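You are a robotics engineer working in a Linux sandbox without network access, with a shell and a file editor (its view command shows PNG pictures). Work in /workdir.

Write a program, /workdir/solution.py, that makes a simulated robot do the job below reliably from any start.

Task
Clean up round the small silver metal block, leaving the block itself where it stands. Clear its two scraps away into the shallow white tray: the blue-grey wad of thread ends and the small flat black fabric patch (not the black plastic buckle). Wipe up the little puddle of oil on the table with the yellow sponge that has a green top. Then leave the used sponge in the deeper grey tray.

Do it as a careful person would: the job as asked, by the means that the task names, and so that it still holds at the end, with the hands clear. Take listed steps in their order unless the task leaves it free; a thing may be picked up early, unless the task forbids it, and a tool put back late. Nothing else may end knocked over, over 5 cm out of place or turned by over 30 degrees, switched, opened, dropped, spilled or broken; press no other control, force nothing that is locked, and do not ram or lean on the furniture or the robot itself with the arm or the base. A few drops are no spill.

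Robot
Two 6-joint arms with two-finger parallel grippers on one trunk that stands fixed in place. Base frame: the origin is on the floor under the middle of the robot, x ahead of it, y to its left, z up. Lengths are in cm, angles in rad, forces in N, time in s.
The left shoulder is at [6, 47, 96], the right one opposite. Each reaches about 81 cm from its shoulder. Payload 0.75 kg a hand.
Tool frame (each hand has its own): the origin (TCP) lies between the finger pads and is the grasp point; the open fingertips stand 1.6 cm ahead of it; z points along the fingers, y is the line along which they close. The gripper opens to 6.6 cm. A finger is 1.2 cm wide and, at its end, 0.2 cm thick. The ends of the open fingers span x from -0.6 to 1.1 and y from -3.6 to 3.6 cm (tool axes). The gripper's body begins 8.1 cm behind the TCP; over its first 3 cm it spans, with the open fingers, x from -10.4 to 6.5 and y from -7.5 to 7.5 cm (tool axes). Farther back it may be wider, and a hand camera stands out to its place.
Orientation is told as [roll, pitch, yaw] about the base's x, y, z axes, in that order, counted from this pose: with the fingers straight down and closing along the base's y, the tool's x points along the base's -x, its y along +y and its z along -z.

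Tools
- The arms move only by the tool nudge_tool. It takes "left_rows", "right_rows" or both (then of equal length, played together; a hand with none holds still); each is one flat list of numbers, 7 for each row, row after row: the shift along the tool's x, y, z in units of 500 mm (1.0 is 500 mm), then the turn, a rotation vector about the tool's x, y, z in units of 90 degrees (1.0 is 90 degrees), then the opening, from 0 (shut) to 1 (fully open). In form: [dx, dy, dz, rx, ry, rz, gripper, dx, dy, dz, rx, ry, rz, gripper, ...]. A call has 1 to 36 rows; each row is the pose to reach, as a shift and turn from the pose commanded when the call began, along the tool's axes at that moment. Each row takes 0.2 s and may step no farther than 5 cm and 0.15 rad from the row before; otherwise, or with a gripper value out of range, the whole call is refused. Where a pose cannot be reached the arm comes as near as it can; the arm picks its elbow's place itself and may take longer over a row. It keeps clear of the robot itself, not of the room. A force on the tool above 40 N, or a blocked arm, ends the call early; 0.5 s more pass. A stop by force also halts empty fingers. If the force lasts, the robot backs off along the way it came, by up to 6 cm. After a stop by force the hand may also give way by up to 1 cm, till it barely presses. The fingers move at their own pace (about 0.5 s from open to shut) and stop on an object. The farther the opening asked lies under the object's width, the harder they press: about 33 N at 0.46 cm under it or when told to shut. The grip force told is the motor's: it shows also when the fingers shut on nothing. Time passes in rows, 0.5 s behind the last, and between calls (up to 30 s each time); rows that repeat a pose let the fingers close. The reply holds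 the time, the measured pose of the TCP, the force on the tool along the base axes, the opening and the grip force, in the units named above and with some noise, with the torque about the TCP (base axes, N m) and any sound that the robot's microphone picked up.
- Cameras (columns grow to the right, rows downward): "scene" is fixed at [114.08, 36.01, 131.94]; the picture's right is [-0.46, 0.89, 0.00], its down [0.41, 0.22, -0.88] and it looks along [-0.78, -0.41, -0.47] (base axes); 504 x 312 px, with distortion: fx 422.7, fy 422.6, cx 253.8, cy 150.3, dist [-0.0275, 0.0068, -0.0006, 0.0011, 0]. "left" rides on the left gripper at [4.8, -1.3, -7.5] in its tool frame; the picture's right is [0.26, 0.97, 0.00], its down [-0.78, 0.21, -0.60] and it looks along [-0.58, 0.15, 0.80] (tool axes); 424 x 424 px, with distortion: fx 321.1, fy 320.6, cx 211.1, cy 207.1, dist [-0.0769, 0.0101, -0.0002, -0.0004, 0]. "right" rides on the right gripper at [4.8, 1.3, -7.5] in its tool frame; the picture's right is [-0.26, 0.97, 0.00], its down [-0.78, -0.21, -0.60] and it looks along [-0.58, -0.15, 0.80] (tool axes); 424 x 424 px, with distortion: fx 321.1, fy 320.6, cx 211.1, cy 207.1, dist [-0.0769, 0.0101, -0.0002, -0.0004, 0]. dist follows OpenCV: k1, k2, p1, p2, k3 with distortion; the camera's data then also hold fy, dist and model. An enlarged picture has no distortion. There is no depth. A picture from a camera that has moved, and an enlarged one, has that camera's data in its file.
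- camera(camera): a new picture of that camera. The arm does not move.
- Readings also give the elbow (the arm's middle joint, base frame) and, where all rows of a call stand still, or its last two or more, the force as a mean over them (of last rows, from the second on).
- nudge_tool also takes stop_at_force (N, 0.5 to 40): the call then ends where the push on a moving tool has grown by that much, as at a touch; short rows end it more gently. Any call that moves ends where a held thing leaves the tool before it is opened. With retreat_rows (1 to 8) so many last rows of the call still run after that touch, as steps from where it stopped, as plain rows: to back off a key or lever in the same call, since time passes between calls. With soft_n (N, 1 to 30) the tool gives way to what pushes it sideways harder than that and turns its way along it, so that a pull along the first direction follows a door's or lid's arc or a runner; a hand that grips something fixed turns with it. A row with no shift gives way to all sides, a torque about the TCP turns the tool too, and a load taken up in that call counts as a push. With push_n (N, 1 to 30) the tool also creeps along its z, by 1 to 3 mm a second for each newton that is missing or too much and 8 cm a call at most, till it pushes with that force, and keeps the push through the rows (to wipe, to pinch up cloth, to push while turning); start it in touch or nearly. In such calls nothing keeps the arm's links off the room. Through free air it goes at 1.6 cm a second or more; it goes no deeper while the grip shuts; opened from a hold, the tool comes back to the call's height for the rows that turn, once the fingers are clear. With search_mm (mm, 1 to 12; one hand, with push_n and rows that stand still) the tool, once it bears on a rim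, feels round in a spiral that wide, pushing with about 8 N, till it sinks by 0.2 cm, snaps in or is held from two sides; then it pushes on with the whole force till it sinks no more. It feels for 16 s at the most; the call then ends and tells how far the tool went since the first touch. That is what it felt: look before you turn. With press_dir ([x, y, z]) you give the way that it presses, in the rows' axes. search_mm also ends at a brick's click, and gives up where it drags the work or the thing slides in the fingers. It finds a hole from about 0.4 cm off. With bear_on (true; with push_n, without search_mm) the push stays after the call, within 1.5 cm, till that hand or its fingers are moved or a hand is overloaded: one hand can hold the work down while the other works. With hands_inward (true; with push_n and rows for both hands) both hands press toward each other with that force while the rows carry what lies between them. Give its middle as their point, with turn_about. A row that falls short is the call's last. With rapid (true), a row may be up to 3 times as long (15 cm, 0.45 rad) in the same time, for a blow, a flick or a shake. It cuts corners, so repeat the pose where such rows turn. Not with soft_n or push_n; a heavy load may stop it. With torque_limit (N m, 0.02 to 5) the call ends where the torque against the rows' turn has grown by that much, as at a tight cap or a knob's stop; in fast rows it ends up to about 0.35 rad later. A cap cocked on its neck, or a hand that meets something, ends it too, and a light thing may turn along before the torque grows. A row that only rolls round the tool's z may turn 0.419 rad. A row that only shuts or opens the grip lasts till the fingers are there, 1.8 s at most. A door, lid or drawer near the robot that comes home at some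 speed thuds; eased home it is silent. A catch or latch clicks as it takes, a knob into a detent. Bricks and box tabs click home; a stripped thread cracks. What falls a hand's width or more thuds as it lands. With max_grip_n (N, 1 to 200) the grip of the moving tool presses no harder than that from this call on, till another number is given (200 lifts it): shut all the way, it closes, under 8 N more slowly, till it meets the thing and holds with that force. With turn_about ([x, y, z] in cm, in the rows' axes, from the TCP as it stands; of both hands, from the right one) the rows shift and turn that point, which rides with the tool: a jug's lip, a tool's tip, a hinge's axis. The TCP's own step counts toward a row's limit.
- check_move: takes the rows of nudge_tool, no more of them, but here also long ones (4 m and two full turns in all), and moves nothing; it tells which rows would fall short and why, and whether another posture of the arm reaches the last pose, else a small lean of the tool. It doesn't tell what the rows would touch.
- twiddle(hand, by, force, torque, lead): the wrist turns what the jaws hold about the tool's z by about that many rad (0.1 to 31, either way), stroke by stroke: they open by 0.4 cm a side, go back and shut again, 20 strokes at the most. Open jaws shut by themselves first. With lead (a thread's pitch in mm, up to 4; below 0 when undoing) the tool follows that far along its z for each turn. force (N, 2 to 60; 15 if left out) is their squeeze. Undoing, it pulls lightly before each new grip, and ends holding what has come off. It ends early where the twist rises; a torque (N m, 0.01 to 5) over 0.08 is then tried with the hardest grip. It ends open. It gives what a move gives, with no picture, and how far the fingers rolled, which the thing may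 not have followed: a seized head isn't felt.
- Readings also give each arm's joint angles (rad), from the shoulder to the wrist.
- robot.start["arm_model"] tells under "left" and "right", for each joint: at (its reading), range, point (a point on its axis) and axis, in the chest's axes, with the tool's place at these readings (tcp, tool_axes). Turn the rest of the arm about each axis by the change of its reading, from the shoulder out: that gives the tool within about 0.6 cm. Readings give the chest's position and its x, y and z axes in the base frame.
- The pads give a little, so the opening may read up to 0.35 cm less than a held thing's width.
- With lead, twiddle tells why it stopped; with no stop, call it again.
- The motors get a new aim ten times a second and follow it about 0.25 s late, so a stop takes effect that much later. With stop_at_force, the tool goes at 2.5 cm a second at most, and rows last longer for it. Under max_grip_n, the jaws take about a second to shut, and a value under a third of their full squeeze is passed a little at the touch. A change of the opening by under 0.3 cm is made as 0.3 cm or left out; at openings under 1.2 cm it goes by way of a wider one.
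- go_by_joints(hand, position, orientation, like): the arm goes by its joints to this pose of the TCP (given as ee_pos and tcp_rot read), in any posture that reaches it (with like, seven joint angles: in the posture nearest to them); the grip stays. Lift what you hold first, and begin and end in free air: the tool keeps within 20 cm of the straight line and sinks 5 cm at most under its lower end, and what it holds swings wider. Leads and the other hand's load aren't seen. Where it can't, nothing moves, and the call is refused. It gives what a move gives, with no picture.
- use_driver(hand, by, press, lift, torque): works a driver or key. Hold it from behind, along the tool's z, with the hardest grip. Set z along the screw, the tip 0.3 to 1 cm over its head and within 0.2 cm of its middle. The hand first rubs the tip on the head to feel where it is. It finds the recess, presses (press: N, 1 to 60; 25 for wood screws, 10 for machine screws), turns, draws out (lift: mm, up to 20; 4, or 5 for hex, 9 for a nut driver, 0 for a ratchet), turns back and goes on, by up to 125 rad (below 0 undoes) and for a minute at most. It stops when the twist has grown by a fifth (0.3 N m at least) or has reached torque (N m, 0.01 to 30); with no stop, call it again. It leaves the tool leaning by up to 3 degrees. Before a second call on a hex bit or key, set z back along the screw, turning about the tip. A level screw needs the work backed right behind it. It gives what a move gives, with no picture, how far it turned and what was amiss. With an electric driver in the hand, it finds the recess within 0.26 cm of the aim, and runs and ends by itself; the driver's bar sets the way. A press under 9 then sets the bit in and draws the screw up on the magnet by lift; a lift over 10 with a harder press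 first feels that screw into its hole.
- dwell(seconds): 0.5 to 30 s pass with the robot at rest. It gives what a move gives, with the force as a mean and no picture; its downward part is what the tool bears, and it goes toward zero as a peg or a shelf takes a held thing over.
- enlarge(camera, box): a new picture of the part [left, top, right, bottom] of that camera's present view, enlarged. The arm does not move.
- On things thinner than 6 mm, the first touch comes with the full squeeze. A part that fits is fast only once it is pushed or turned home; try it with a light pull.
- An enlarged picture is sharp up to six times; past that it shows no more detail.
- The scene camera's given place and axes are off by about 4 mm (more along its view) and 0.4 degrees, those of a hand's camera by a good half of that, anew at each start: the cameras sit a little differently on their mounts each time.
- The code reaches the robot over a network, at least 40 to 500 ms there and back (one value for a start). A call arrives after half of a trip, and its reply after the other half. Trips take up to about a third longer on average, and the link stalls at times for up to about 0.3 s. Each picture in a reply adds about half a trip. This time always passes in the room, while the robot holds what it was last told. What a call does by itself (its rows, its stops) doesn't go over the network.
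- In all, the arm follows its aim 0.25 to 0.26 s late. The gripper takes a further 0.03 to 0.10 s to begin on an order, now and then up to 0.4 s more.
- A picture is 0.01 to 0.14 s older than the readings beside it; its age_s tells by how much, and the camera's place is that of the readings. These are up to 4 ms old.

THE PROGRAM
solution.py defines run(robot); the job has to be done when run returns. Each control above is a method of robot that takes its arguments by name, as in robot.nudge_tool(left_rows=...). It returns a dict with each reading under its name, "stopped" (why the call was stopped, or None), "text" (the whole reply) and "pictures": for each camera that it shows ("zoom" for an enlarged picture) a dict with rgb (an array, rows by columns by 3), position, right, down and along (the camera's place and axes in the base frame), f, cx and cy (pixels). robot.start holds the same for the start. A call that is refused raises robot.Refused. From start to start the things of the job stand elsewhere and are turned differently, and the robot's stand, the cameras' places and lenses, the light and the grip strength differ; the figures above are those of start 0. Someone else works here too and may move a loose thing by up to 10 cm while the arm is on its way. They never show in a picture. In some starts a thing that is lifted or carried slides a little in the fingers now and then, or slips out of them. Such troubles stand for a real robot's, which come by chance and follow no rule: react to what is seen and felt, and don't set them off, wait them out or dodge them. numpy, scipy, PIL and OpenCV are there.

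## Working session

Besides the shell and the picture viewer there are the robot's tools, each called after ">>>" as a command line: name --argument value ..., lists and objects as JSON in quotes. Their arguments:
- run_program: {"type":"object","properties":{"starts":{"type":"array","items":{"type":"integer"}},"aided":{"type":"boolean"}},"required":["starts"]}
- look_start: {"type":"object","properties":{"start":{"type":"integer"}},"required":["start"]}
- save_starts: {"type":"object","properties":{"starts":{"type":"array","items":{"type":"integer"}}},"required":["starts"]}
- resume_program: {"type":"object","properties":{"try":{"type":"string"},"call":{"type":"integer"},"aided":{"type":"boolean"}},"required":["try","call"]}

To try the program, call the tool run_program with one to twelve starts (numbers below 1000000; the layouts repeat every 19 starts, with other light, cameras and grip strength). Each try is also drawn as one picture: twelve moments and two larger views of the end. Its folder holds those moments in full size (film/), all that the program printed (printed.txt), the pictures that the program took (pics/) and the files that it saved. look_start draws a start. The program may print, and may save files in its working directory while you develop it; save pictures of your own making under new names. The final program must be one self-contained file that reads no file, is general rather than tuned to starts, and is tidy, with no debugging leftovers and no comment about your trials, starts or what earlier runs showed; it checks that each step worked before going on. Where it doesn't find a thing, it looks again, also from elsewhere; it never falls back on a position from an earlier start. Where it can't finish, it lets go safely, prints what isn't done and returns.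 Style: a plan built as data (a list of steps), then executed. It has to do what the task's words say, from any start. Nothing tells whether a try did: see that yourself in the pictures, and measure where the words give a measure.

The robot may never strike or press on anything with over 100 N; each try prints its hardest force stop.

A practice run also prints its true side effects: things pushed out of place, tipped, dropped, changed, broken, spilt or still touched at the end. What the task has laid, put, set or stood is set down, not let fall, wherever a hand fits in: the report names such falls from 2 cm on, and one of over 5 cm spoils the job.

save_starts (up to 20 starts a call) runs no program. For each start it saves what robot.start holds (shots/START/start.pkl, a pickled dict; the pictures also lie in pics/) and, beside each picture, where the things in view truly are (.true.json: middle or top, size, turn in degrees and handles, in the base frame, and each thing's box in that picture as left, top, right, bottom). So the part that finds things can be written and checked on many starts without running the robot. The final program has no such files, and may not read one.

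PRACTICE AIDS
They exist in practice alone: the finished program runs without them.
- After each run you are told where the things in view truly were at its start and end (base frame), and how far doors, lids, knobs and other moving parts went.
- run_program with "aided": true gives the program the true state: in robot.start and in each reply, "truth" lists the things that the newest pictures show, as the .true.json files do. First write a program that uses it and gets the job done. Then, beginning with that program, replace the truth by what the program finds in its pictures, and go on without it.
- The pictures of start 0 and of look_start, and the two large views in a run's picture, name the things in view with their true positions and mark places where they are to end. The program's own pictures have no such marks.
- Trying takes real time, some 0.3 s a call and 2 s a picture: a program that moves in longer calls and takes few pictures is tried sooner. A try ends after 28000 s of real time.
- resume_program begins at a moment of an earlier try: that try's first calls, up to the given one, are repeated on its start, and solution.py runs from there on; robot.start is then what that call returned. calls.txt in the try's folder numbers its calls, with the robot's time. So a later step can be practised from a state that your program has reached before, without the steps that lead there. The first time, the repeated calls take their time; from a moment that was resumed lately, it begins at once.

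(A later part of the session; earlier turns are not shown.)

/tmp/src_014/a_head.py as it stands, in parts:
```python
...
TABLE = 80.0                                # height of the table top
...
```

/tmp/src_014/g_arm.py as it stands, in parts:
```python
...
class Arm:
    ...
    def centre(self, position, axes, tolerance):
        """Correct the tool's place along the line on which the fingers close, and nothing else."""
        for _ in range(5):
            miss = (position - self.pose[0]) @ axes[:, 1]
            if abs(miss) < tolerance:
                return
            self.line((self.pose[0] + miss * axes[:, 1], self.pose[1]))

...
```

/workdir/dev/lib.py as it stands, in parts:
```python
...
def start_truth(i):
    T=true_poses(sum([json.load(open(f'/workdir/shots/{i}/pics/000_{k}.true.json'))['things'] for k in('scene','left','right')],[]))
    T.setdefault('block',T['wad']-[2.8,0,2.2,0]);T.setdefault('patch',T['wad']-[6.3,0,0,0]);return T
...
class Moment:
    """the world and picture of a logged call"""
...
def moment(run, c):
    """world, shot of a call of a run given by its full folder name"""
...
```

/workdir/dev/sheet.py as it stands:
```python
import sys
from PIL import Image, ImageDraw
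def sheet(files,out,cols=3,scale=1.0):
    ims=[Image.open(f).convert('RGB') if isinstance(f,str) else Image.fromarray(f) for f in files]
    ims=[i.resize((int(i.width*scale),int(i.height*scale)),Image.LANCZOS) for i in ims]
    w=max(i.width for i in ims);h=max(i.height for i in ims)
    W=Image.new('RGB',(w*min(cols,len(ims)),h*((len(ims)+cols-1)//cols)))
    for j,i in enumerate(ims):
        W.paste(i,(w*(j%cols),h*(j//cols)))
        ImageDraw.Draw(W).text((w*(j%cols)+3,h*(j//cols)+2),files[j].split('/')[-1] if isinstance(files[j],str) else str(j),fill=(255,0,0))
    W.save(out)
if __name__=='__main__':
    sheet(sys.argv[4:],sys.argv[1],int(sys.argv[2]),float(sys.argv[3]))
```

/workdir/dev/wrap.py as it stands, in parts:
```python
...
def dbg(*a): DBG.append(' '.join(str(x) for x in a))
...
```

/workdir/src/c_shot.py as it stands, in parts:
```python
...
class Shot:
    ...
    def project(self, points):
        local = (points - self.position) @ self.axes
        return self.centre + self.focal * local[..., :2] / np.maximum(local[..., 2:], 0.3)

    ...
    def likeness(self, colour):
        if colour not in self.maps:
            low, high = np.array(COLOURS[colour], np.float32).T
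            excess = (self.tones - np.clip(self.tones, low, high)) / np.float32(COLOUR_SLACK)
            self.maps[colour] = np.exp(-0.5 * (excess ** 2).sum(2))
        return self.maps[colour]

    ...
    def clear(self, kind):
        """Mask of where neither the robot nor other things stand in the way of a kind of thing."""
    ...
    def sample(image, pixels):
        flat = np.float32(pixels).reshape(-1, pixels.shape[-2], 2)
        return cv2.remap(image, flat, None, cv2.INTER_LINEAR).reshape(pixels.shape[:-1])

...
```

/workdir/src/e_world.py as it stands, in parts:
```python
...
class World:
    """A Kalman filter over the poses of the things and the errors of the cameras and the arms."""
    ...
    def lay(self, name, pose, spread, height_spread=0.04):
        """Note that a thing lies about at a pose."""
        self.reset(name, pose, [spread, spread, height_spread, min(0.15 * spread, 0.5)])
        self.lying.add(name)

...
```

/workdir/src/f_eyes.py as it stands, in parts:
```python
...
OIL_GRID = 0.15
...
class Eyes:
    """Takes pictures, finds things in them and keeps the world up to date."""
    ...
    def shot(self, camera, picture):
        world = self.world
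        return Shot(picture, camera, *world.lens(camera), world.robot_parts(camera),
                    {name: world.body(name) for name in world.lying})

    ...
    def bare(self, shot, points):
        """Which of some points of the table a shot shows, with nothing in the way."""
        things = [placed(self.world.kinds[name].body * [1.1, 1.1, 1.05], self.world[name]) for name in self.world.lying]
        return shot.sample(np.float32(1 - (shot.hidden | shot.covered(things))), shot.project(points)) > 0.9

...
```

>>> run_program --starts '[39,100,101,102,103,104,105,106,107,108,109,110]'

```text
start 39: the program ran to its end; ended at 224 s after 114 calls; force stops 0; side effects: none; picture: runs/015_start39/film.png
truly, at the start (base frame, cm): wad of thread ends middle [64.8, -9.0, 83.7], turned 0.0 degrees; drip tray top [68.3, -31.7, 80.3], turned 180.0 degrees; hook patch middle [58.5, -9.0, 82.5], turned 0.0 degrees; sponge middle [48.0, 5.2, 81.6]; empty grey tray top [52.5, 28.7, 80.3], turned -3.0 degrees; silica gel cassette middle [62.0, -9.0, 81.1], turned 0.0 degrees; drip tray middle [68.3, -31.7, 80.9], turned 180.0 degrees; empty grey tray middle [52.5, 28.7, 81.7], turned -3.0 degrees
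truly, at the end (base frame, cm): wad of thread ends middle [71.5, -32.5, 81.9]; drip tray top [68.3, -31.7, 80.3], turned -180.0 degrees; hook patch middle [63.4, -29.6, 80.7], turned 5.0 degrees; sponge middle [52.8, 28.5, 82.0], turned -91.0 degrees; empty grey tray middle [52.5, 28.7, 81.7], turned -3.0 degrees
truly, parts that move: first tote near latch turns from 0 (shut) to 75 (open) degrees: -0 at the start, -0 to -0 on the way, -0 at the end
The job is done.

start 100: the program ran to its end; ended at 196 s after 121 calls; force stops 0; side effects: none; picture: runs/015_start100/film.png
truly, at the start (base frame, cm): wad of thread ends middle [64.8, -9.0, 83.7], turned 0.0 degrees; drip tray top [57.0, -28.7, 80.3], turned 168.0 degrees; hook patch middle [58.5, -9.0, 82.5], turned 0.0 degrees; sponge middle [44.3, -7.4, 81.6]; empty grey tray top [57.1, 26.6, 80.3], turned -69.0 degrees; empty grey tray middle [57.1, 26.6, 81.7], turned -69.0 degrees; drip tray middle [57.0, -28.7, 80.9], turned 168.0 degrees; silica gel cassette middle [62.0, -9.0, 81.1], turned 0.0 degrees
truly, at the end (base frame, cm): wad of thread ends middle [53.9, -27.2, 81.9]; drip tray top [57.0, -28.7, 80.3], turned 167.0 degrees; hook patch middle [60.0, -31.7, 80.7], turned 67.0 degrees; sponge middle [57.6, 27.0, 82.0], turned 20.0 degrees; empty grey tray top [57.1, 26.6, 80.3], turned -69.0 degrees; empty grey tray middle [57.1, 26.6, 81.7], turned -69.0 degrees; drip tray middle [57.0, -28.7, 80.9], turned 167.0 degrees
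truly, parts that move: first tote near latch turns from 0 (shut) to 75 (open) degrees: -0 at the start, -0 to -0 on the way, -0 at the end
The job is done.

start 101: the program ran to its end; ended at 185 s after 118 calls; force stops 0; side effects: none; picture: runs/015_start101/film.png
truly, at the start (base frame, cm): wad of thread ends middle [64.8, -9.0, 83.7], turned 0.0 degrees; drip tray top [65.9, -24.3, 80.3], turned 81.0 degrees; hook patch middle [58.5, -9.0, 82.5], turned 0.0 degrees; sponge middle [47.9, 0.0, 81.6]; empty grey tray top [53.0, 21.0, 80.3], turned 104.0 degrees; empty grey tray middle [53.0, 21.0, 81.7], turned 104.0 degrees; silica gel cassette middle [62.0, -9.0, 81.1], turned 0.0 degrees; drip tray middle [65.9, -24.3, 80.9], turned 81.0 degrees
truly, at the end (base frame, cm): wad of thread ends middle [66.6, -20.5, 81.9]; drip tray top [65.9, -24.3, 80.3], turned 81.0 degrees; hook patch middle [67.1, -28.7, 80.7], turned -9.0 degrees; sponge middle [53.2, 21.5, 82.0], turned 16.0 degrees; empty grey tray top [53.5, 20.8, 80.3], turned 104.0 degrees; empty grey tray middle [53.5, 20.8, 81.7], turned 104.0 degrees
truly, parts that move: first tote near latch turns from 0 (shut) to 75 (open) degrees: -0 at the start, -0 to -0 on the way, -0 at the end
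The job is done.

start 102: the program ran to its end; ended at 242 s after 153 calls; force stops 0; side effects: none; picture: runs/015_start102/film.png
truly, at the start (base frame, cm): wad of thread ends middle [64.8, -9.0, 83.7], turned 0.0 degrees; drip tray top [48.3, -28.5, 80.3], turned -118.0 degrees; hook patch middle [58.5, -9.0, 82.5], turned 0.0 degrees; sponge middle [47.4, -5.4, 81.6]; empty grey tray top [48.8, 20.9, 80.3], turned -12.0 degrees; empty grey tray middle [48.8, 20.9, 81.7], turned -12.0 degrees; drip tray middle [48.3, -28.5, 80.9], turned -118.0 degrees; silica gel cassette middle [62.0, -9.0, 81.1], turned 0.0 degrees
truly, at the end (base frame, cm): wad of thread ends middle [50.1, -24.9, 81.9]; drip tray top [48.3, -28.5, 80.3], turned -118.0 degrees; hook patch middle [44.9, -31.1, 80.7], turned -28.0 degrees; sponge middle [48.3, 21.1, 82.0], turned -98.0 degrees; empty grey tray top [48.8, 20.9, 80.3], turned -12.0 degrees; drip tray middle [48.3, -28.5, 80.9], turned -118.0 degrees; empty grey tray middle [48.8, 20.9, 81.7], turned -12.0 degrees
truly, parts that move: first tote near latch turns from 0 (shut) to 75 (open) degrees: -0 at the start, -0 to -0 on the way, -0 at the end
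The job is done.

start 103: the program ran to its end; ended at 245 s after 153 calls; force stops 0; side effects: none; picture: runs/015_start103/film.png
truly, at the start (base frame, cm): wad of thread ends middle [64.8, -14.0, 83.7], turned 0.0 degrees; drip tray top [55.3, -35.6, 80.3], turned 99.0 degrees; hook patch middle [58.5, -14.0, 82.5], turned 0.0 degrees; sponge middle [47.0, -10.3, 81.6]; empty grey tray top [46.0, 8.9, 80.3], turned -94.0 degrees; empty grey tray middle [46.0, 8.9, 81.7], turned -94.0 degrees; drip tray middle [55.3, -35.6, 80.9], turned 99.0 degrees; silica gel cassette middle [62.0, -14.0, 81.1], turned 0.0 degrees
truly, at the end (base frame, cm): wad of thread ends middle [54.9, -38.8, 81.9]; drip tray top [55.3, -35.6, 80.3], turned 99.0 degrees; hook patch middle [57.2, -30.9, 80.7], turned -2.0 degrees; sponge middle [46.4, 9.0, 82.0], turned -1.0 degrees; empty grey tray top [46.0, 8.9, 80.3], turned -94.0 degrees; empty grey tray middle [46.0, 8.9, 81.7], turned -94.0 degrees; drip tray middle [55.3, -35.6, 80.9], turned 99.0 degrees
truly, parts that move: first tote near latch turns from 0 (shut) to 75 (open) degrees: -0 at the start, -0 to -0 on the way, -0 at the end
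The job is done.

start 104: the program ran to its end; ended at 197 s after 122 calls; force stops 0; side effects: none; picture: runs/015_start104/film.png
truly, at the start (base frame, cm): wad of thread ends middle [64.8, -9.0, 83.7], turned 0.0 degrees; drip tray top [60.5, -30.2, 80.3], turned 84.0 degrees; hook patch middle [58.5, -9.0, 82.5], turned 0.0 degrees; sponge middle [46.4, 10.8, 81.6]; empty grey tray top [52.9, 29.5, 80.3], turned -16.0 degrees; empty grey tray middle [52.9, 29.5, 81.7], turned -16.0 degrees; marker pen middle [60.0, -79.0, 80.9], turned 0.0 degrees; foam panel middle [53.1, -96.0, 80.5], turned 0.0 degrees; pen middle [63.5, -58.0, 80.5], turned -17.0 degrees; silica gel cassette middle [62.0, -9.0, 81.1], turned 0.0 degrees
truly, at the end (base frame, cm): wad of thread ends middle [60.9, -27.5, 81.9]; hook patch middle [58.8, -34.5, 80.7], turned -11.0 degrees; sponge middle [53.2, 29.5, 82.0], turned 76.0 degrees; empty grey tray top [52.9, 29.5, 80.3], turned -16.0 degrees; empty grey tray middle [52.9, 29.5, 81.7], turned -16.0 degrees
truly, parts that move: first tote near latch turns from 0 (shut) to 75 (open) degrees: -0 at the start, -0 to -0 on the way, -0 at the end
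The job is done.

start 105: the program ran to its end; ended at 189 s after 121 calls; force stops 0; side effects: none; picture: runs/015_start105/film.png
truly, at the start (base frame, cm): wad of thread ends middle [64.8, -9.0, 83.7], turned 0.0 degrees; drip tray top [54.4, -27.7, 80.3], turned 148.0 degrees; hook patch middle [58.5, -9.0, 82.5], turned 0.0 degrees; sponge middle [47.4, 9.7, 81.6]; empty grey tray top [48.5, 28.3, 80.3], turned -60.0 degrees; empty grey tray middle [48.5, 28.3, 81.7], turned -60.0 degrees; silica gel cassette middle [62.0, -9.0, 81.1], turned 0.0 degrees; drip tray middle [54.4, -27.7, 80.9], turned 148.0 degrees
truly, at the end (base frame, cm): wad of thread ends middle [52.6, -25.2, 81.9]; drip tray top [54.4, -27.7, 80.3], turned 148.0 degrees; hook patch middle [60.1, -29.0, 80.7], turned -27.0 degrees; sponge middle [48.6, 28.3, 82.0], turned -151.0 degrees; empty grey tray middle [48.5, 28.3, 81.7], turned -60.0 degrees; drip tray middle [54.4, -27.7, 80.9], turned 148.0 degrees
truly, parts that move: first tote near latch turns from 0 (shut) to 75 (open) degrees: -0 at the start, -0 to -0 on the way, -0 at the end
The job is done.

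start 106: the program ran to its end; ended at 209 s after 130 calls; force stops 1, the hardest at 40 N; side effects: none; picture: runs/015_start106/film.png
truly, at the start (base frame, cm): wad of thread ends middle [64.8, -9.0, 83.7], turned 0.0 degrees; drip tray top [46.3, -25.0, 80.3], turned -83.0 degrees; hook patch middle [58.5, -9.0, 82.5], turned 0.0 degrees; sponge middle [46.3, 2.5, 81.6]; empty grey tray top [54.8, 19.7, 80.3], turned 136.0 degrees; drip tray middle [46.3, -25.0, 80.9], turned -83.0 degrees; silica gel cassette middle [62.0, -9.0, 81.1], turned 0.0 degrees; empty grey tray middle [54.8, 19.7, 81.7], turned 136.0 degrees
truly, at the end (base frame, cm): wad of thread ends middle [46.1, -22.0, 81.9]; drip tray top [46.3, -25.0, 80.3], turned -83.0 degrees; hook patch middle [45.3, -29.3, 80.7], turned -9.0 degrees; sponge middle [55.1, 19.6, 82.0], turned 45.0 degrees; empty grey tray top [54.8, 19.7, 80.3], turned 136.0 degrees; drip tray middle [46.3, -25.0, 80.9], turned -83.0 degrees; empty grey tray middle [54.8, 19.7, 81.7], turned 136.0 degrees
truly, parts that move: first tote near latch turns from 0 (shut) to 75 (open) degrees: -0 at the start, -0 to -0 on the way, -0 at the end
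The job is done.

start 107: the program ran to its end; ended at 195 s after 127 calls; force stops 0; side effects: none; picture: runs/015_start107/film.png
truly, at the start (base frame, cm): wad of thread ends middle [64.8, -14.0, 83.7], turned 0.0 degrees; drip tray top [55.0, -34.5, 80.3], turned 165.0 degrees; hook patch middle [58.5, -14.0, 82.5], turned 0.0 degrees; sponge middle [46.9, -6.5, 81.6]; empty grey tray top [58.5, 19.6, 80.3], turned 120.0 degrees; drip tray middle [55.0, -34.5, 80.9], turned 165.0 degrees; silica gel cassette middle [62.0, -14.0, 81.1], turned 0.0 degrees; empty grey tray middle [58.5, 19.6, 81.7], turned 120.0 degrees
truly, at the end (base frame, cm): wad of thread ends middle [52.3, -33.3, 81.9]; drip tray top [55.0, -34.5, 80.3], turned 165.0 degrees; hook patch middle [60.6, -34.2, 80.7], turned -15.0 degrees; sponge middle [58.3, 18.9, 82.0], turned 29.0 degrees; empty grey tray top [58.7, 19.5, 80.3], turned 120.0 degrees; drip tray middle [55.0, -34.5, 80.9], turned 165.0 degrees
truly, parts that move: first tote near latch turns from 0 (shut) to 75 (open) degrees: -0 at the start, -0 to -0 on the way, -0 at the end
The job is done.

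start 108: the program ran to its end; ended at 252 s after 142 calls; force stops 0; side effects: none; picture: runs/015_start108/film.png
truly, at the start (base frame, cm): wad of thread ends middle [64.8, -9.0, 83.7], turned 0.0 degrees; drip tray top [49.4, -27.5, 80.3], turned -120.0 degrees; hook patch middle [58.5, -9.0, 82.5], turned 0.0 degrees; sponge middle [50.1, 15.3, 81.6]; empty grey tray top [52.0, 30.5, 80.3], turned 21.0 degrees; empty grey tray middle [52.0, 30.5, 81.7], turned 21.0 degrees; marker pen middle [60.0, -79.0, 80.9], turned 0.0 degrees; pen middle [63.5, -58.0, 80.5], turned -17.0 degrees; silica gel cassette middle [62.0, -9.0, 81.1], turned 0.0 degrees; foam panel middle [53.1, -96.0, 80.5], turned 0.0 degrees
truly, at the end (base frame, cm): wad of thread ends middle [50.6, -23.7, 81.9]; hook patch middle [46.3, -30.6, 80.7], turned -35.0 degrees; sponge middle [52.5, 30.0, 82.0], turned 19.0 degrees; drip tray middle [49.4, -27.5, 80.9], turned -120.0 degrees; empty grey tray middle [52.0, 30.6, 81.7], turned 21.0 degrees
truly, parts that move: first tote near latch turns from 0 (shut) to 75 (open) degrees: -0 at the start, -0 to -0 on the way, -0 at the end
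Trying to put the fabric patch in the white tray: the patch is not where it was.
The job is done.

start 109: the program ran to its end; ended at 184 s after 116 calls; force stops 0; side effects: none; picture: runs/015_start109/film.png
truly, at the start (base frame, cm): wad of thread ends middle [64.8, -14.0, 83.7], turned 0.0 degrees; drip tray top [48.5, -33.6, 80.3], turned -91.0 degrees; hook patch middle [58.5, -14.0, 82.5], turned 0.0 degrees; sponge middle [47.7, 0.8, 81.6]; empty grey tray top [48.7, 25.1, 80.3], turned -5.0 degrees; empty grey tray middle [48.7, 25.1, 81.7], turned -5.0 degrees; drip tray middle [48.5, -33.6, 80.9], turned -91.0 degrees; silica gel cassette middle [62.0, -14.0, 81.1], turned 0.0 degrees
truly, at the end (base frame, cm): wad of thread ends middle [48.3, -36.9, 81.9]; drip tray top [48.5, -33.6, 80.3], turned -91.0 degrees; hook patch middle [50.5, -30.1, 80.7], turned -32.0 degrees; sponge middle [49.4, 25.4, 82.0], turned -98.0 degrees; empty grey tray top [48.7, 25.1, 80.3], turned -5.0 degrees; empty grey tray middle [48.7, 25.1, 81.7], turned -5.0 degrees; drip tray middle [48.5, -33.6, 80.9], turned -91.0 degrees
The job is done.

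start 110: the program ran to its end; ended at 192 s after 123 calls; force stops 0; side effects: none; picture: runs/015_start110/film.png
truly, at the start (base frame, cm): wad of thread ends middle [64.8, -9.0, 83.7], turned 0.0 degrees; drip tray top [56.0, -28.3, 80.3], turned 117.0 degrees; hook patch middle [58.5, -9.0, 82.5], turned 0.0 degrees; sponge middle [46.0, -2.8, 81.6]; empty grey tray top [46.6, 28.8, 80.3], turned 18.0 degrees; drip tray middle [56.0, -28.3, 80.9], turned 117.0 degrees; empty grey tray middle [46.6, 28.8, 81.7], turned 18.0 degrees; silica gel cassette middle [62.0, -9.0, 81.1], turned 0.0 degrees
truly, at the end (base frame, cm): wad of thread ends middle [55.5, -25.1, 81.9]; drip tray top [56.0, -28.3, 80.3], turned 117.0 degrees; hook patch middle [57.4, -33.6, 80.7], turned -59.0 degrees; sponge middle [45.9, 29.6, 82.0], turned 106.0 degrees; empty grey tray top [46.6, 28.8, 80.3], turned 18.0 degrees; empty grey tray middle [46.6, 28.8, 81.7], turned 18.0 degrees; drip tray middle [56.0, -28.3, 80.9], turned 117.0 degrees
truly, parts that move: first tote near latch turns from 0 (shut) to 75 (open) degrees: -0 at the start, -0 to -0 on the way, -0 at the end
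The job is done.
```

```bash
cd /workdir; ls runs/015_start100/film; grep -n -B3 -A3 'force' runs/015_start106/dbg.txt | cut -c1-220; grep -H 'OIL' runs/015_*/dbg.txt | awk -F'[:/]' '{printf "%s ", ($2!=p?"\n"$2:""); p=$2; split($4,a," "); printf "%s", a[3]}'
```

```text
00_0s.png
01_9s.png
02_17s.png
03_27s.png
04_44s.png
05_70s.png
06_89s.png
07_102s.png
08_122s.png
09_137s.png
10_168s.png
11_196s.png
97-## carry [52.78 11.68 79.5   2.27]
98-90 t160 l 9 [59.95  2.89 87.59] err [ 0.07  0.05 -0.77] F10 w 4.42 5.2 st 0.78  
99-91 t161 l 3 [59.77  3.02 87.74] err [-0.11  0.18 -0.62] F13 w 4.42 5.4 st 0.79  
100:92 t162 l 2 [59.88  2.75 88.88] err [ 0.   -0.09  0.52] F12 w 4.42 5.3 st 0.74  stopped in row 2 (left hand): the force on the tool passed its limit at 40 N (the readings are from after the stop); the commanded pose 
101-93 t163 l 2 [59.92  2.94 88.23]   F36 w 4.42 5.3 st 0.80  
102-94 t166 l 7 [52.56 11.63 87.63] err [-0.13 -0.16 -0.73] F21 w 4.42 5.4 st 0.40  
103-95 OIL 0.0 

015_start100 20.1 23.4 23.4 0.0
015_start101 22.5 23.9 23.8 0.0
015_start102 21.3 23.4 23.4 0.0
015_start103 22.2 20.2 19.9 0.0
015_start104 20.0 22.8 22.7 0.0
015_start105 20.6 23.4 23.4 0.0
015_start106 21.1 23.5 23.4 0.0
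015_start107 20.5 23.2 23.2 0.0
015_start108 21.7 23.5 23.5 0.0
015_start109 21.6 23.7 23.8 0.0
015_start110 21.2 23.7 23.6 0.0
015_start39 21.2 23.6 23.7 0.0
```

View /workdir/runs/015_start108/film.png

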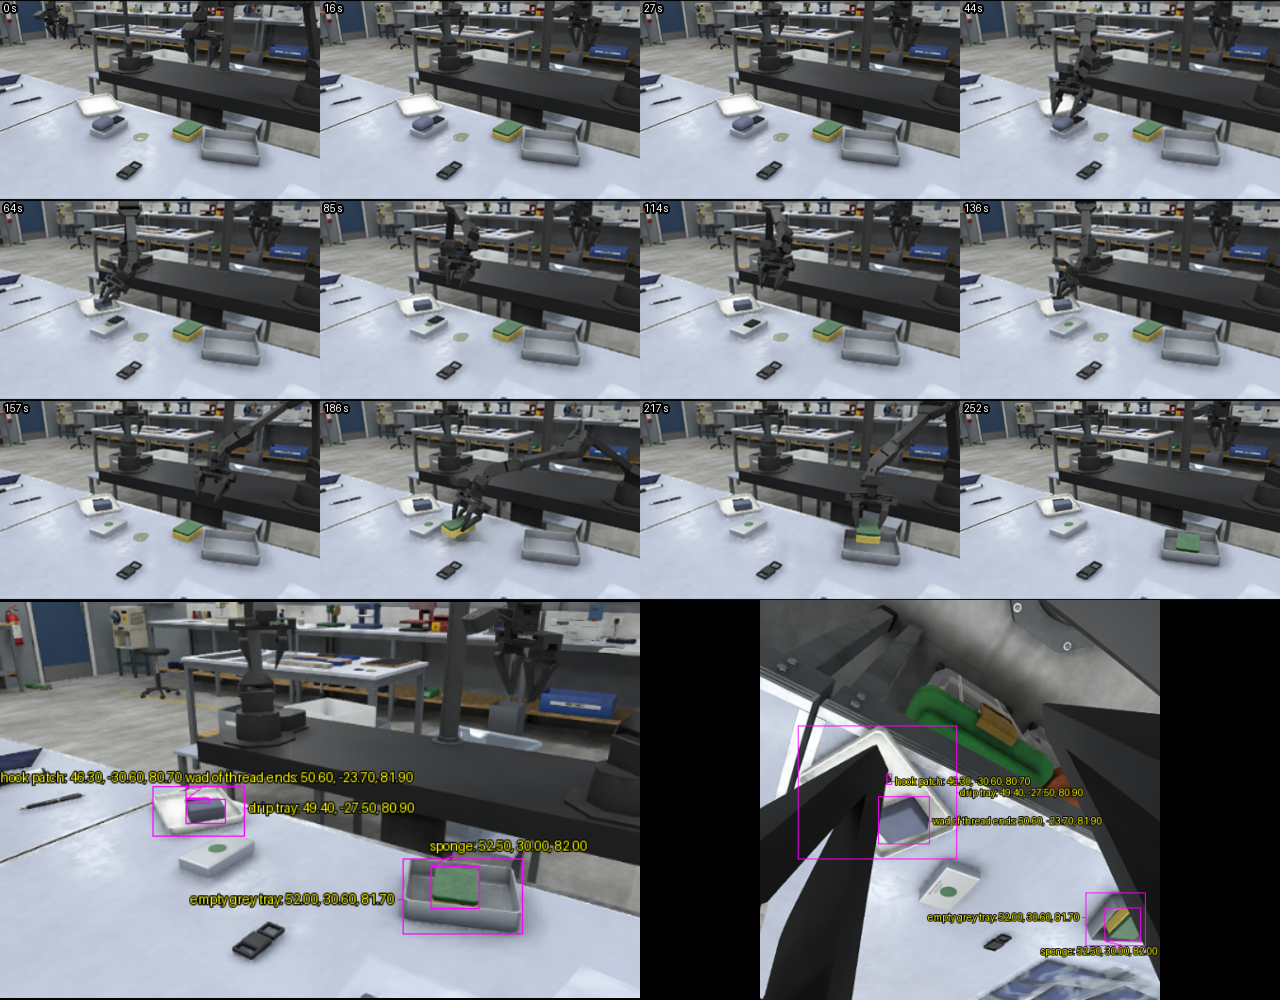

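```bash
cd /workdir; cat > dev/ends.py <<'E'
import sys,glob,cv2,numpy as np
ims=[]
for r in sorted(glob.glob(f'/workdir/runs/{sys.argv[1]}_*')):
    f=sorted(glob.glob(r+'/film/*.png')); a,b=cv2.imread(f[0]),cv2.imread(f[-1]); h,w=a.shape[:2]
    d=cv2.blur(np.abs(a.astype(int)-b).sum(2).astype(np.float32),(5,5)); d[:int(h*.3)]=0
    im=b[int(h*.33):,:]; im=cv2.resize(im,(640,int(640*im.shape[0]/im.shape[1])),interpolation=cv2.INTER_AREA)
    cv2.putText(im,r.split('_')[-1],(4,16),0,.6,(0,255,255),2); ims.append(im)
ims+=[ims[0]*0]*(-len(ims)%3)
cv2.imwrite('/tmp/ends.png',np.vstack([np.hstack(ims[i:i+3]) for i in range(0,len(ims),3)])); print(a.shape)
E
python3 dev/ends.py 015
```

```text
(400, 640, 3)
```

View /tmp/ends.png

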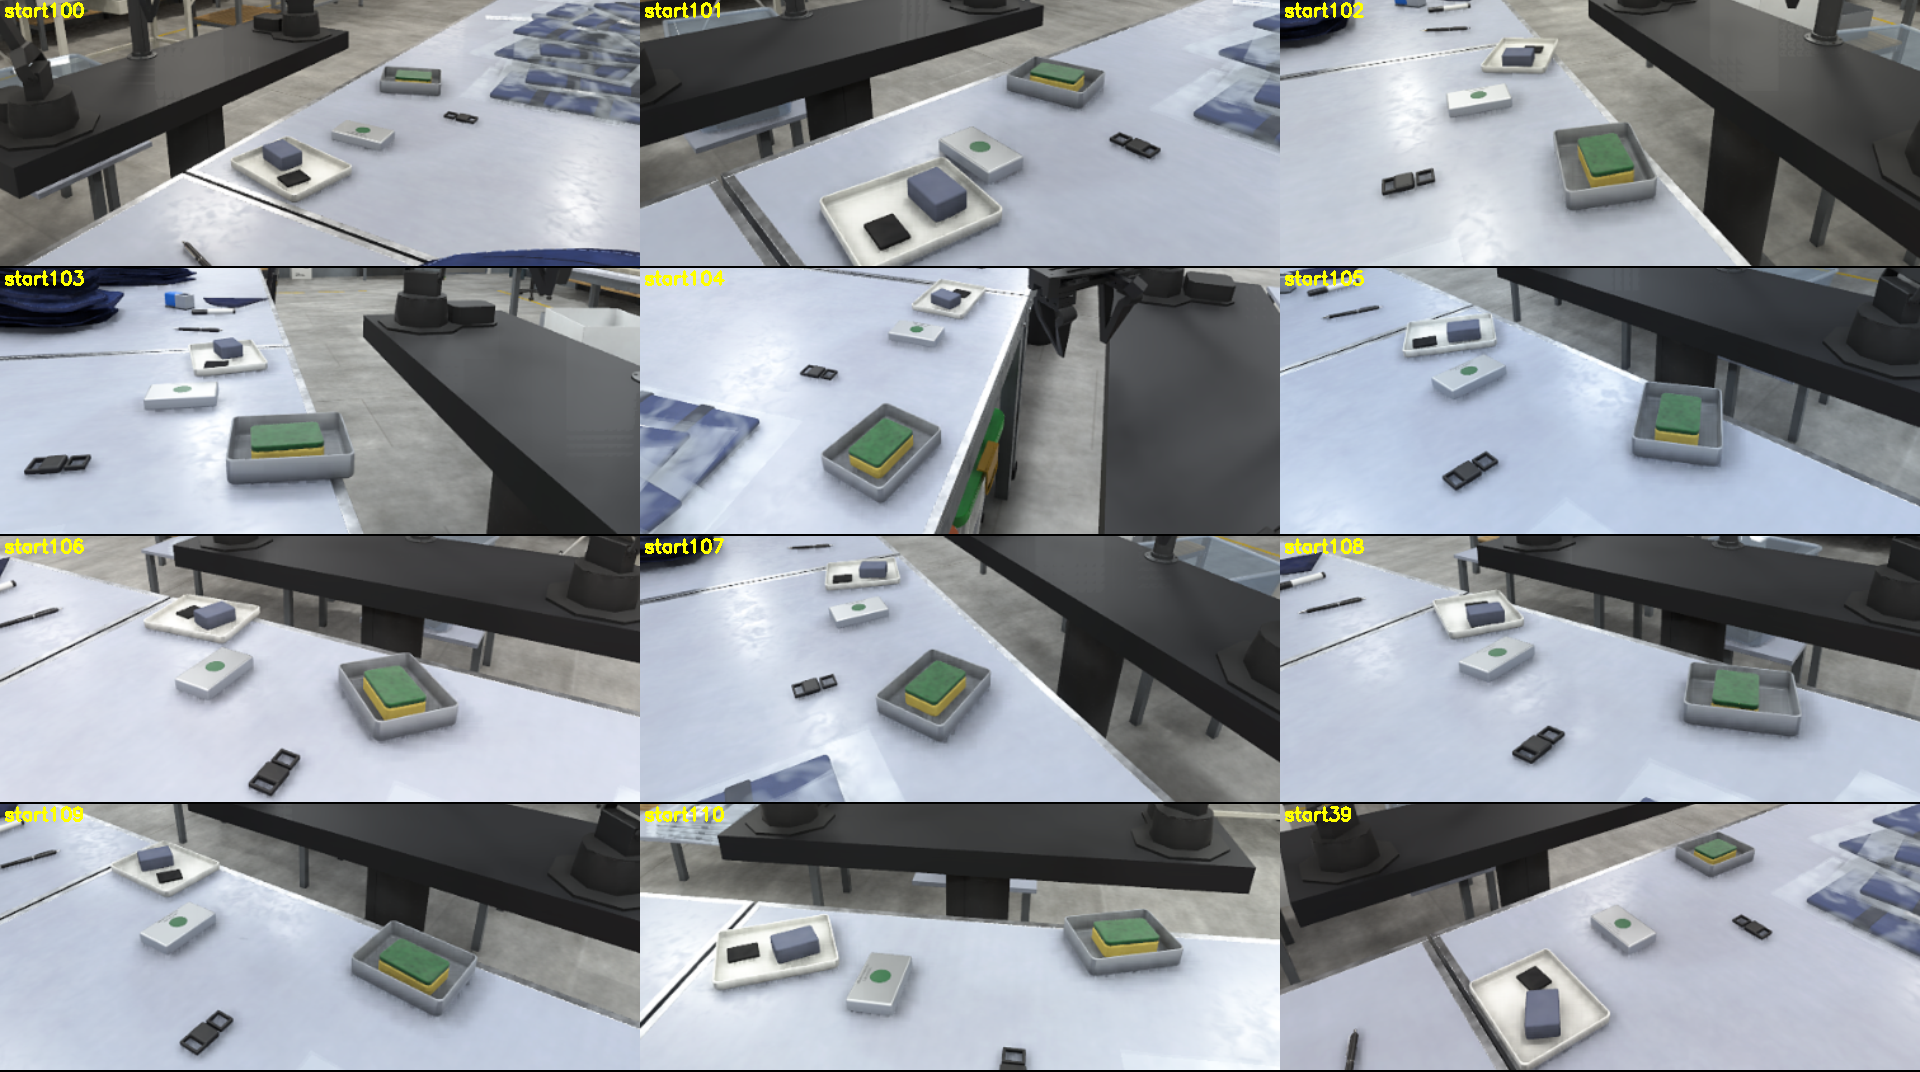

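```bash
cd /workdir; grep -E 'adopt|look|##|!!' runs/015_start108/dbg.txt | sed -n '14,48p' | cut -c1-190; cat > dev/t34.py <<'E'
from lib import *
for i in range(19):
    st=pickle.load(open(f'/workdir/shots/{i}/start.pkl','rb')); w=World(st); T=start_truth(i)
    for n,p in T.items(): w.lay(n,p,.1)
    e=Eyes(None,w); s=e.shot('scene',st['pictures']['scene'])
    oil=e.oil(s,T['block'],22)
    line=np.arange(-32,32,.25); grid=np.stack(np.meshgrid(62+line,line,[80.3]),-1)[:,:,0]
    dark=np.uint8(e.bare(s,grid)&(s.sample(s.likeness('black'),s.project(grid))>.5)&(grid[...,0]>42))
    n,lab,stats,cen=cv2.connectedComponentsWithStats(cv2.morphologyEx(dark,cv2.MORPH_CLOSE,np.ones((5,5))))
    bl=[(stats[k,4]/16,grid[lab==k].mean(0)[:2]) for k in range(1,n) if 4<stats[k,4]/16<60]
    print(i,'block',T['block'][:2],'oil',oil.mean(0)[:2]-T['block'][:2] if len(oil) else None,'dark',[(round(a),c-T['block'][:2],round(float(np.linalg.norm(c-oil.mean(0)[:2])),1)) for a,c in bl] if len(oil) else bl)
E
python3 dev/t34.py 2>&1 | sed 's/array//g'
```

```text
## pick wad cost 0.88 right turn 10 tilt 50
22 look r wad True wad 0.71/1.00/0.6 x1 rel [-0.56  0.38 -0.09] [64.98 -8.89 82.18 -0.  ] 
24 look r wad True wad 0.71/0.85/0.9 x5 rel [-0.39 -0.02 -0.  ] [64.78 -8.96 82.18 -0.01] 
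26 look r wad True wad 0.70/1.00/0.5 x1 rel [ 0.02 -0.04  0.14] [64.79 -8.93 82.18 -0.01] 
31 adopt white tray True white 0.55/1.00/0.3 x1 [ 49.24 -27.5   80.01   1.04] 
## carry [ 50.39 -23.54  80.36   5.75]
35 adopt white tray True white 0.58/0.99/0.7 x1 [ 49.23 -27.46  80.01   1.05] 
## put [ 50.39 -23.54  80.36   5.75]
41 adopt wad True wad *0.72/1.00/1.0 x0 [ 50.42 -23.64  80.35  -0.57] 
## pick patch cost 0.61 right turn 0 tilt 35
43 look r patch True block 0.76/0.99/1.0 x2 | patch 0.78/1.00/1.0 x3 rel [ 0.16 -0.08 -0.09] [58.9  -8.81 82.18 -0.  ] 
45 look r patch True block 0.64/0.99/0.8 x1 | patch 0.88/1.00/1.0 x3 rel [-0.16 -0.03  0.05] [58.83 -8.83 82.19 -0.  ] 
47 look r patch True block 0.59/0.99/0.6 x1 | patch 0.52/0.96/1.0 x541 x10 rel [2.78 0.77 0.06] [61.65 -8.08 82.23  0.02] 
!! pick the patch is not where it was
## free_hands
## look_round
49 adopt sponge True spong 0.83/0.94/1.0 x0 [50.11 15.51 80.01  3.05] 
50 adopt block True block 0.87/0.99/1.0 x2 [62.16 -8.86 80.01 -0.  ] 
51 adopt white tray True white 0.59/0.99/0.8 x1 [ 49.26 -27.44  80.01   1.04] 
56 adopt grey tray True grey  0.44/0.89/0.8 0.43/0.92/0.8 0.30/0.92/0.8 0.28/0.67/0.8 0.28/0.75/0.8 0.48/0.92/0.8 0.48/0.92/0.8 0.28/0.59/0.8 0.31/0.92/0.8 0.48/0.91/0.8 0.28/0.90/0.8 0.30/0
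57 adopt wad True wad *0.73/1.00/1.0 x0 [ 50.4  -23.72  80.35  -0.58] 
58 adopt patch True patch 0.89/1.00/1.0 x0 [61.55 -8.04 82.24  0.02] 
## pick patch cost 0.86 right turn 5 tilt 40
60 look r patch True block 0.69/0.98/0.8 x2 | patch 0.88/1.00/1.0 x2 rel [ 0.08 -0.08 -0.11] [61.54 -8.05 82.23  0.02] 
62 look r patch True block 0.73/0.99/0.8 x1 | patch 0.91/1.00/1.0 x2 rel [-0.08 -0.02  0.04] [61.52 -8.07 82.23  0.02] 
64 look r patch True block 0.46/1.00/0.3 | patch 0.83/0.96/1.0 x1 rel [-0.14 -0.04  0.07] [61.48 -8.09 82.23  0.02] 
68 adopt white tray True white 0.46/1.00/0.5 x0 [ 49.28 -27.49  80.01   1.04] 
## carry [ 46.4  -30.44  80.36   5.58]
72 adopt white tray True white 0.61/0.99/0.8 x1 [ 49.26 -27.46  80.01   1.04] 
## put [ 46.4  -30.44  80.36   5.58]
78 adopt patch True patch 0.68/1.00/0.5 x1 [ 46.11 -30.6   80.35  -0.64] 
## pick sponge cost 1.88 left turn 180 tilt 40
83 look l sponge True spong 0.74/1.00/1.0 x3 rel [ 0.39 -0.03  0.85] [50.18 15.36 80.    3.05] 
85 look l sponge True spong 0.90/1.00/1.0 x0 rel [-0.05  0.04  0.02] [50.17 15.36 80.    3.05] 
87 look l sponge True spong 0.53/1.00/0.3 x0 rel [-0.    0.02  0.  ] [50.16 15.36 80.    3.06] 
0 block [62. -9.] oil [-1.17 12.1 ] dark [(5, ([12.38, 20.55]), 16.0)]
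1 block [62. -9.] oil [-1.77 11.36] dark [(23, ([14.37, 20.22]), 18.4)]
2 block [62. -9.] oil [-2.11 12.66] dark [(16, ([14.31, 21.51]), 18.7)]
3 block [62. -9.] oil [-1.53 12.28] dark [(13, ([14.23, 21.27]), 18.1)]
4 block [62. -9.] oil [-2.06 11.86] dark [(5, ([14.35, 21.87]), 19.2)]
5 block [62. -9.] oil [-0.8 12. ] dark [(16, ([15.35, 20.67]), 18.3)]
6 block [62. -9.] oil [-2.14 11.57] dark [(15, ([14.29, 20.42]), 18.7)]
7 block [62. -9.] oil [-1.8  12.25] dark []
8 block [ 62. -14.] oil [-1.51 13.2 ] dark [(11, ([14.9 , 21.77]), 18.5)]
9 block [62. -9.] oil [-1.31 12.8 ] dark [(24, ([14.33, 21.26]), 17.8)]
10 block [62. -9.] oil [-2.8  11.17] dark [(7, ([13.64, 20.64]), 19.0)]
11 block [62. -9.] oil [-0.7   9.53] dark [(8, ([-1.52, -8.94]), 18.5), (19, ([15.34, 18.67]), 18.5)]
12 block [ 62. -14.] oil [-15.46   3.22] dark [(11, ([13.47, 19.17]), 33.0)]
13 block [62. -9.] oil [-1.8  12.36] dark [(4, ([14.75, 19.67]), 18.1)]
14 block [ 62. -14.] oil [-2.46 12.43] dark [(23, ([13.78, 21.23]), 18.5)]
15 block [62. -9.] oil [-1.75 11.91] dark [(11, ([14.58, 20.48]), 18.4)]
16 block [62. -9.] oil [-1.56 12.07] dark [(6, ([14.65, 20.45]), 18.2)]
17 block [62. -9.] oil [-0.57 12.03] dark [(20, ([15.31, 20.93]), 18.2)]
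18 block [62. -9.] oil [-2.83 12.44] dark [(21, ([13.72, 21.11]), 18.7)]
```

```bash
cd /workdir; cat > dev/t35.py <<'E'
from lib import *
def blobs(e,s,centre,radius):
    line=np.arange(-radius,radius+.01,OIL_GRID); grid=np.stack(np.meshgrid(centre[0]+line,centre[1]+line,[TABLE]),-1)[:,:,0]; px=s.project(grid)
    oily=np.uint8(e.bare(s,grid)&(s.sample(s.likeness('oil'),px)>.5)); n,lab=cv2.connectedComponents(cv2.morphologyEx(oily,cv2.MORPH_OPEN,np.ones((2,2))))
    t=s.sample(s.tones[...,2].copy(),px); out=[]
    for k in range(1,n):
        m=lab==k
        if m.sum()*OIL_GRID**2>1: out.append((round(float((t[m]**4).sum()*OIL_GRID**2*100),2),round(m.sum()*OIL_GRID**2,1),round(float(np.median(t[m])),2),round(float(cv2.distanceTransform(np.uint8(m),cv2.DIST_L2,3).max()*OIL_GRID),1),(grid[m].mean(0)-centre[:3])[:2].round().tolist()))
    return sorted(out,reverse=True)[:3]
for run in sorted(glob.glob('/workdir/runs/01[45]_*')):
    lines=open(run+'/dbg.txt').read().split('\n'); c=[int(l.split()[0]) for l in lines if ' OIL ' in l]
    if not c: continue
    Moment.cache.clear(); w,e,s=moment(run,c[0]); print(run[-8:],blobs(e,s,w['block'],22))
st=pickle.load(open('/workdir/shots/12/start.pkl','rb')); cv2.imwrite('/tmp/s.png',cv2.resize(st['pictures']['scene']['rgb'],None,fx=2,fy=2)[...,::-1])
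E
python3 dev/t35.py 2>&1 | sed 's/np.float64//g'
```

```text
_start12 [(1.47, (18.9), -0.16, 2.1, [-2.0, 13.0])]
_start14 [(3.58, (22.6), -0.19, 2.4, [-2.0, 12.0])]
_start15 [(1.2, (18.4), -0.16, 2.1, [-2.0, 12.0])]
_start17 [(2.82, (21.4), -0.19, 2.3, [-2.0, 12.0])]
_start18 [(3.51, (21.8), -0.2, 2.3, [-2.0, 12.0])]
_start19 [(1.39, (16.2), -0.16, 1.7, [-2.0, 13.0]), (0.26, (4.5), -0.14, 1.4, [-21.0, 0.0])]
_start21 [(2.38, (20.4), -0.18, 2.3, [-2.0, 12.0])]
_start26 [(1.57, (22.1), -0.16, 2.3, [-2.0, 12.0])]
_start27 [(2.45, (21.7), -0.17, 2.3, [-2.0, 12.0])]
_start30 [(1.8, (19.6), -0.17, 2.2, [-2.0, 13.0]), (0.04, (3.1), -0.1, 0.7, [-21.0, 9.0])]
_start31 [(2.72, (21.4), -0.19, 2.3, [-2.0, 12.0])]
start100 [(1.99, (20.1), -0.16, 2.3, [-2.0, 13.0])]
start101 [(4.28, (22.5), -0.2, 2.4, [-2.0, 13.0])]
start102 [(3.01, (21.3), -0.19, 2.3, [-2.0, 12.0])]
start103 [(1.72, (22.2), -0.15, 1.4, [-2.0, 12.0])]
start104 [(2.13, (20.0), -0.17, 2.3, [-2.0, 12.0])]
start105 [(2.61, (20.6), -0.19, 2.3, [-2.0, 12.0])]
start106 [(2.3, (21.1), -0.18, 2.3, [-2.0, 12.0])]
start107 [(2.5, (20.5), -0.18, 2.3, [-2.0, 12.0])]
start108 [(2.73, (21.7), -0.18, 2.4, [-2.0, 12.0])]
start109 [(2.91, (21.6), -0.19, 2.3, [-2.0, 12.0])]
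start110 [(2.79, (21.2), -0.19, 2.3, [-2.0, 12.0])]
_start39 [(3.06, (21.2), -0.19, 2.3, [-2.0, 12.0])]
```

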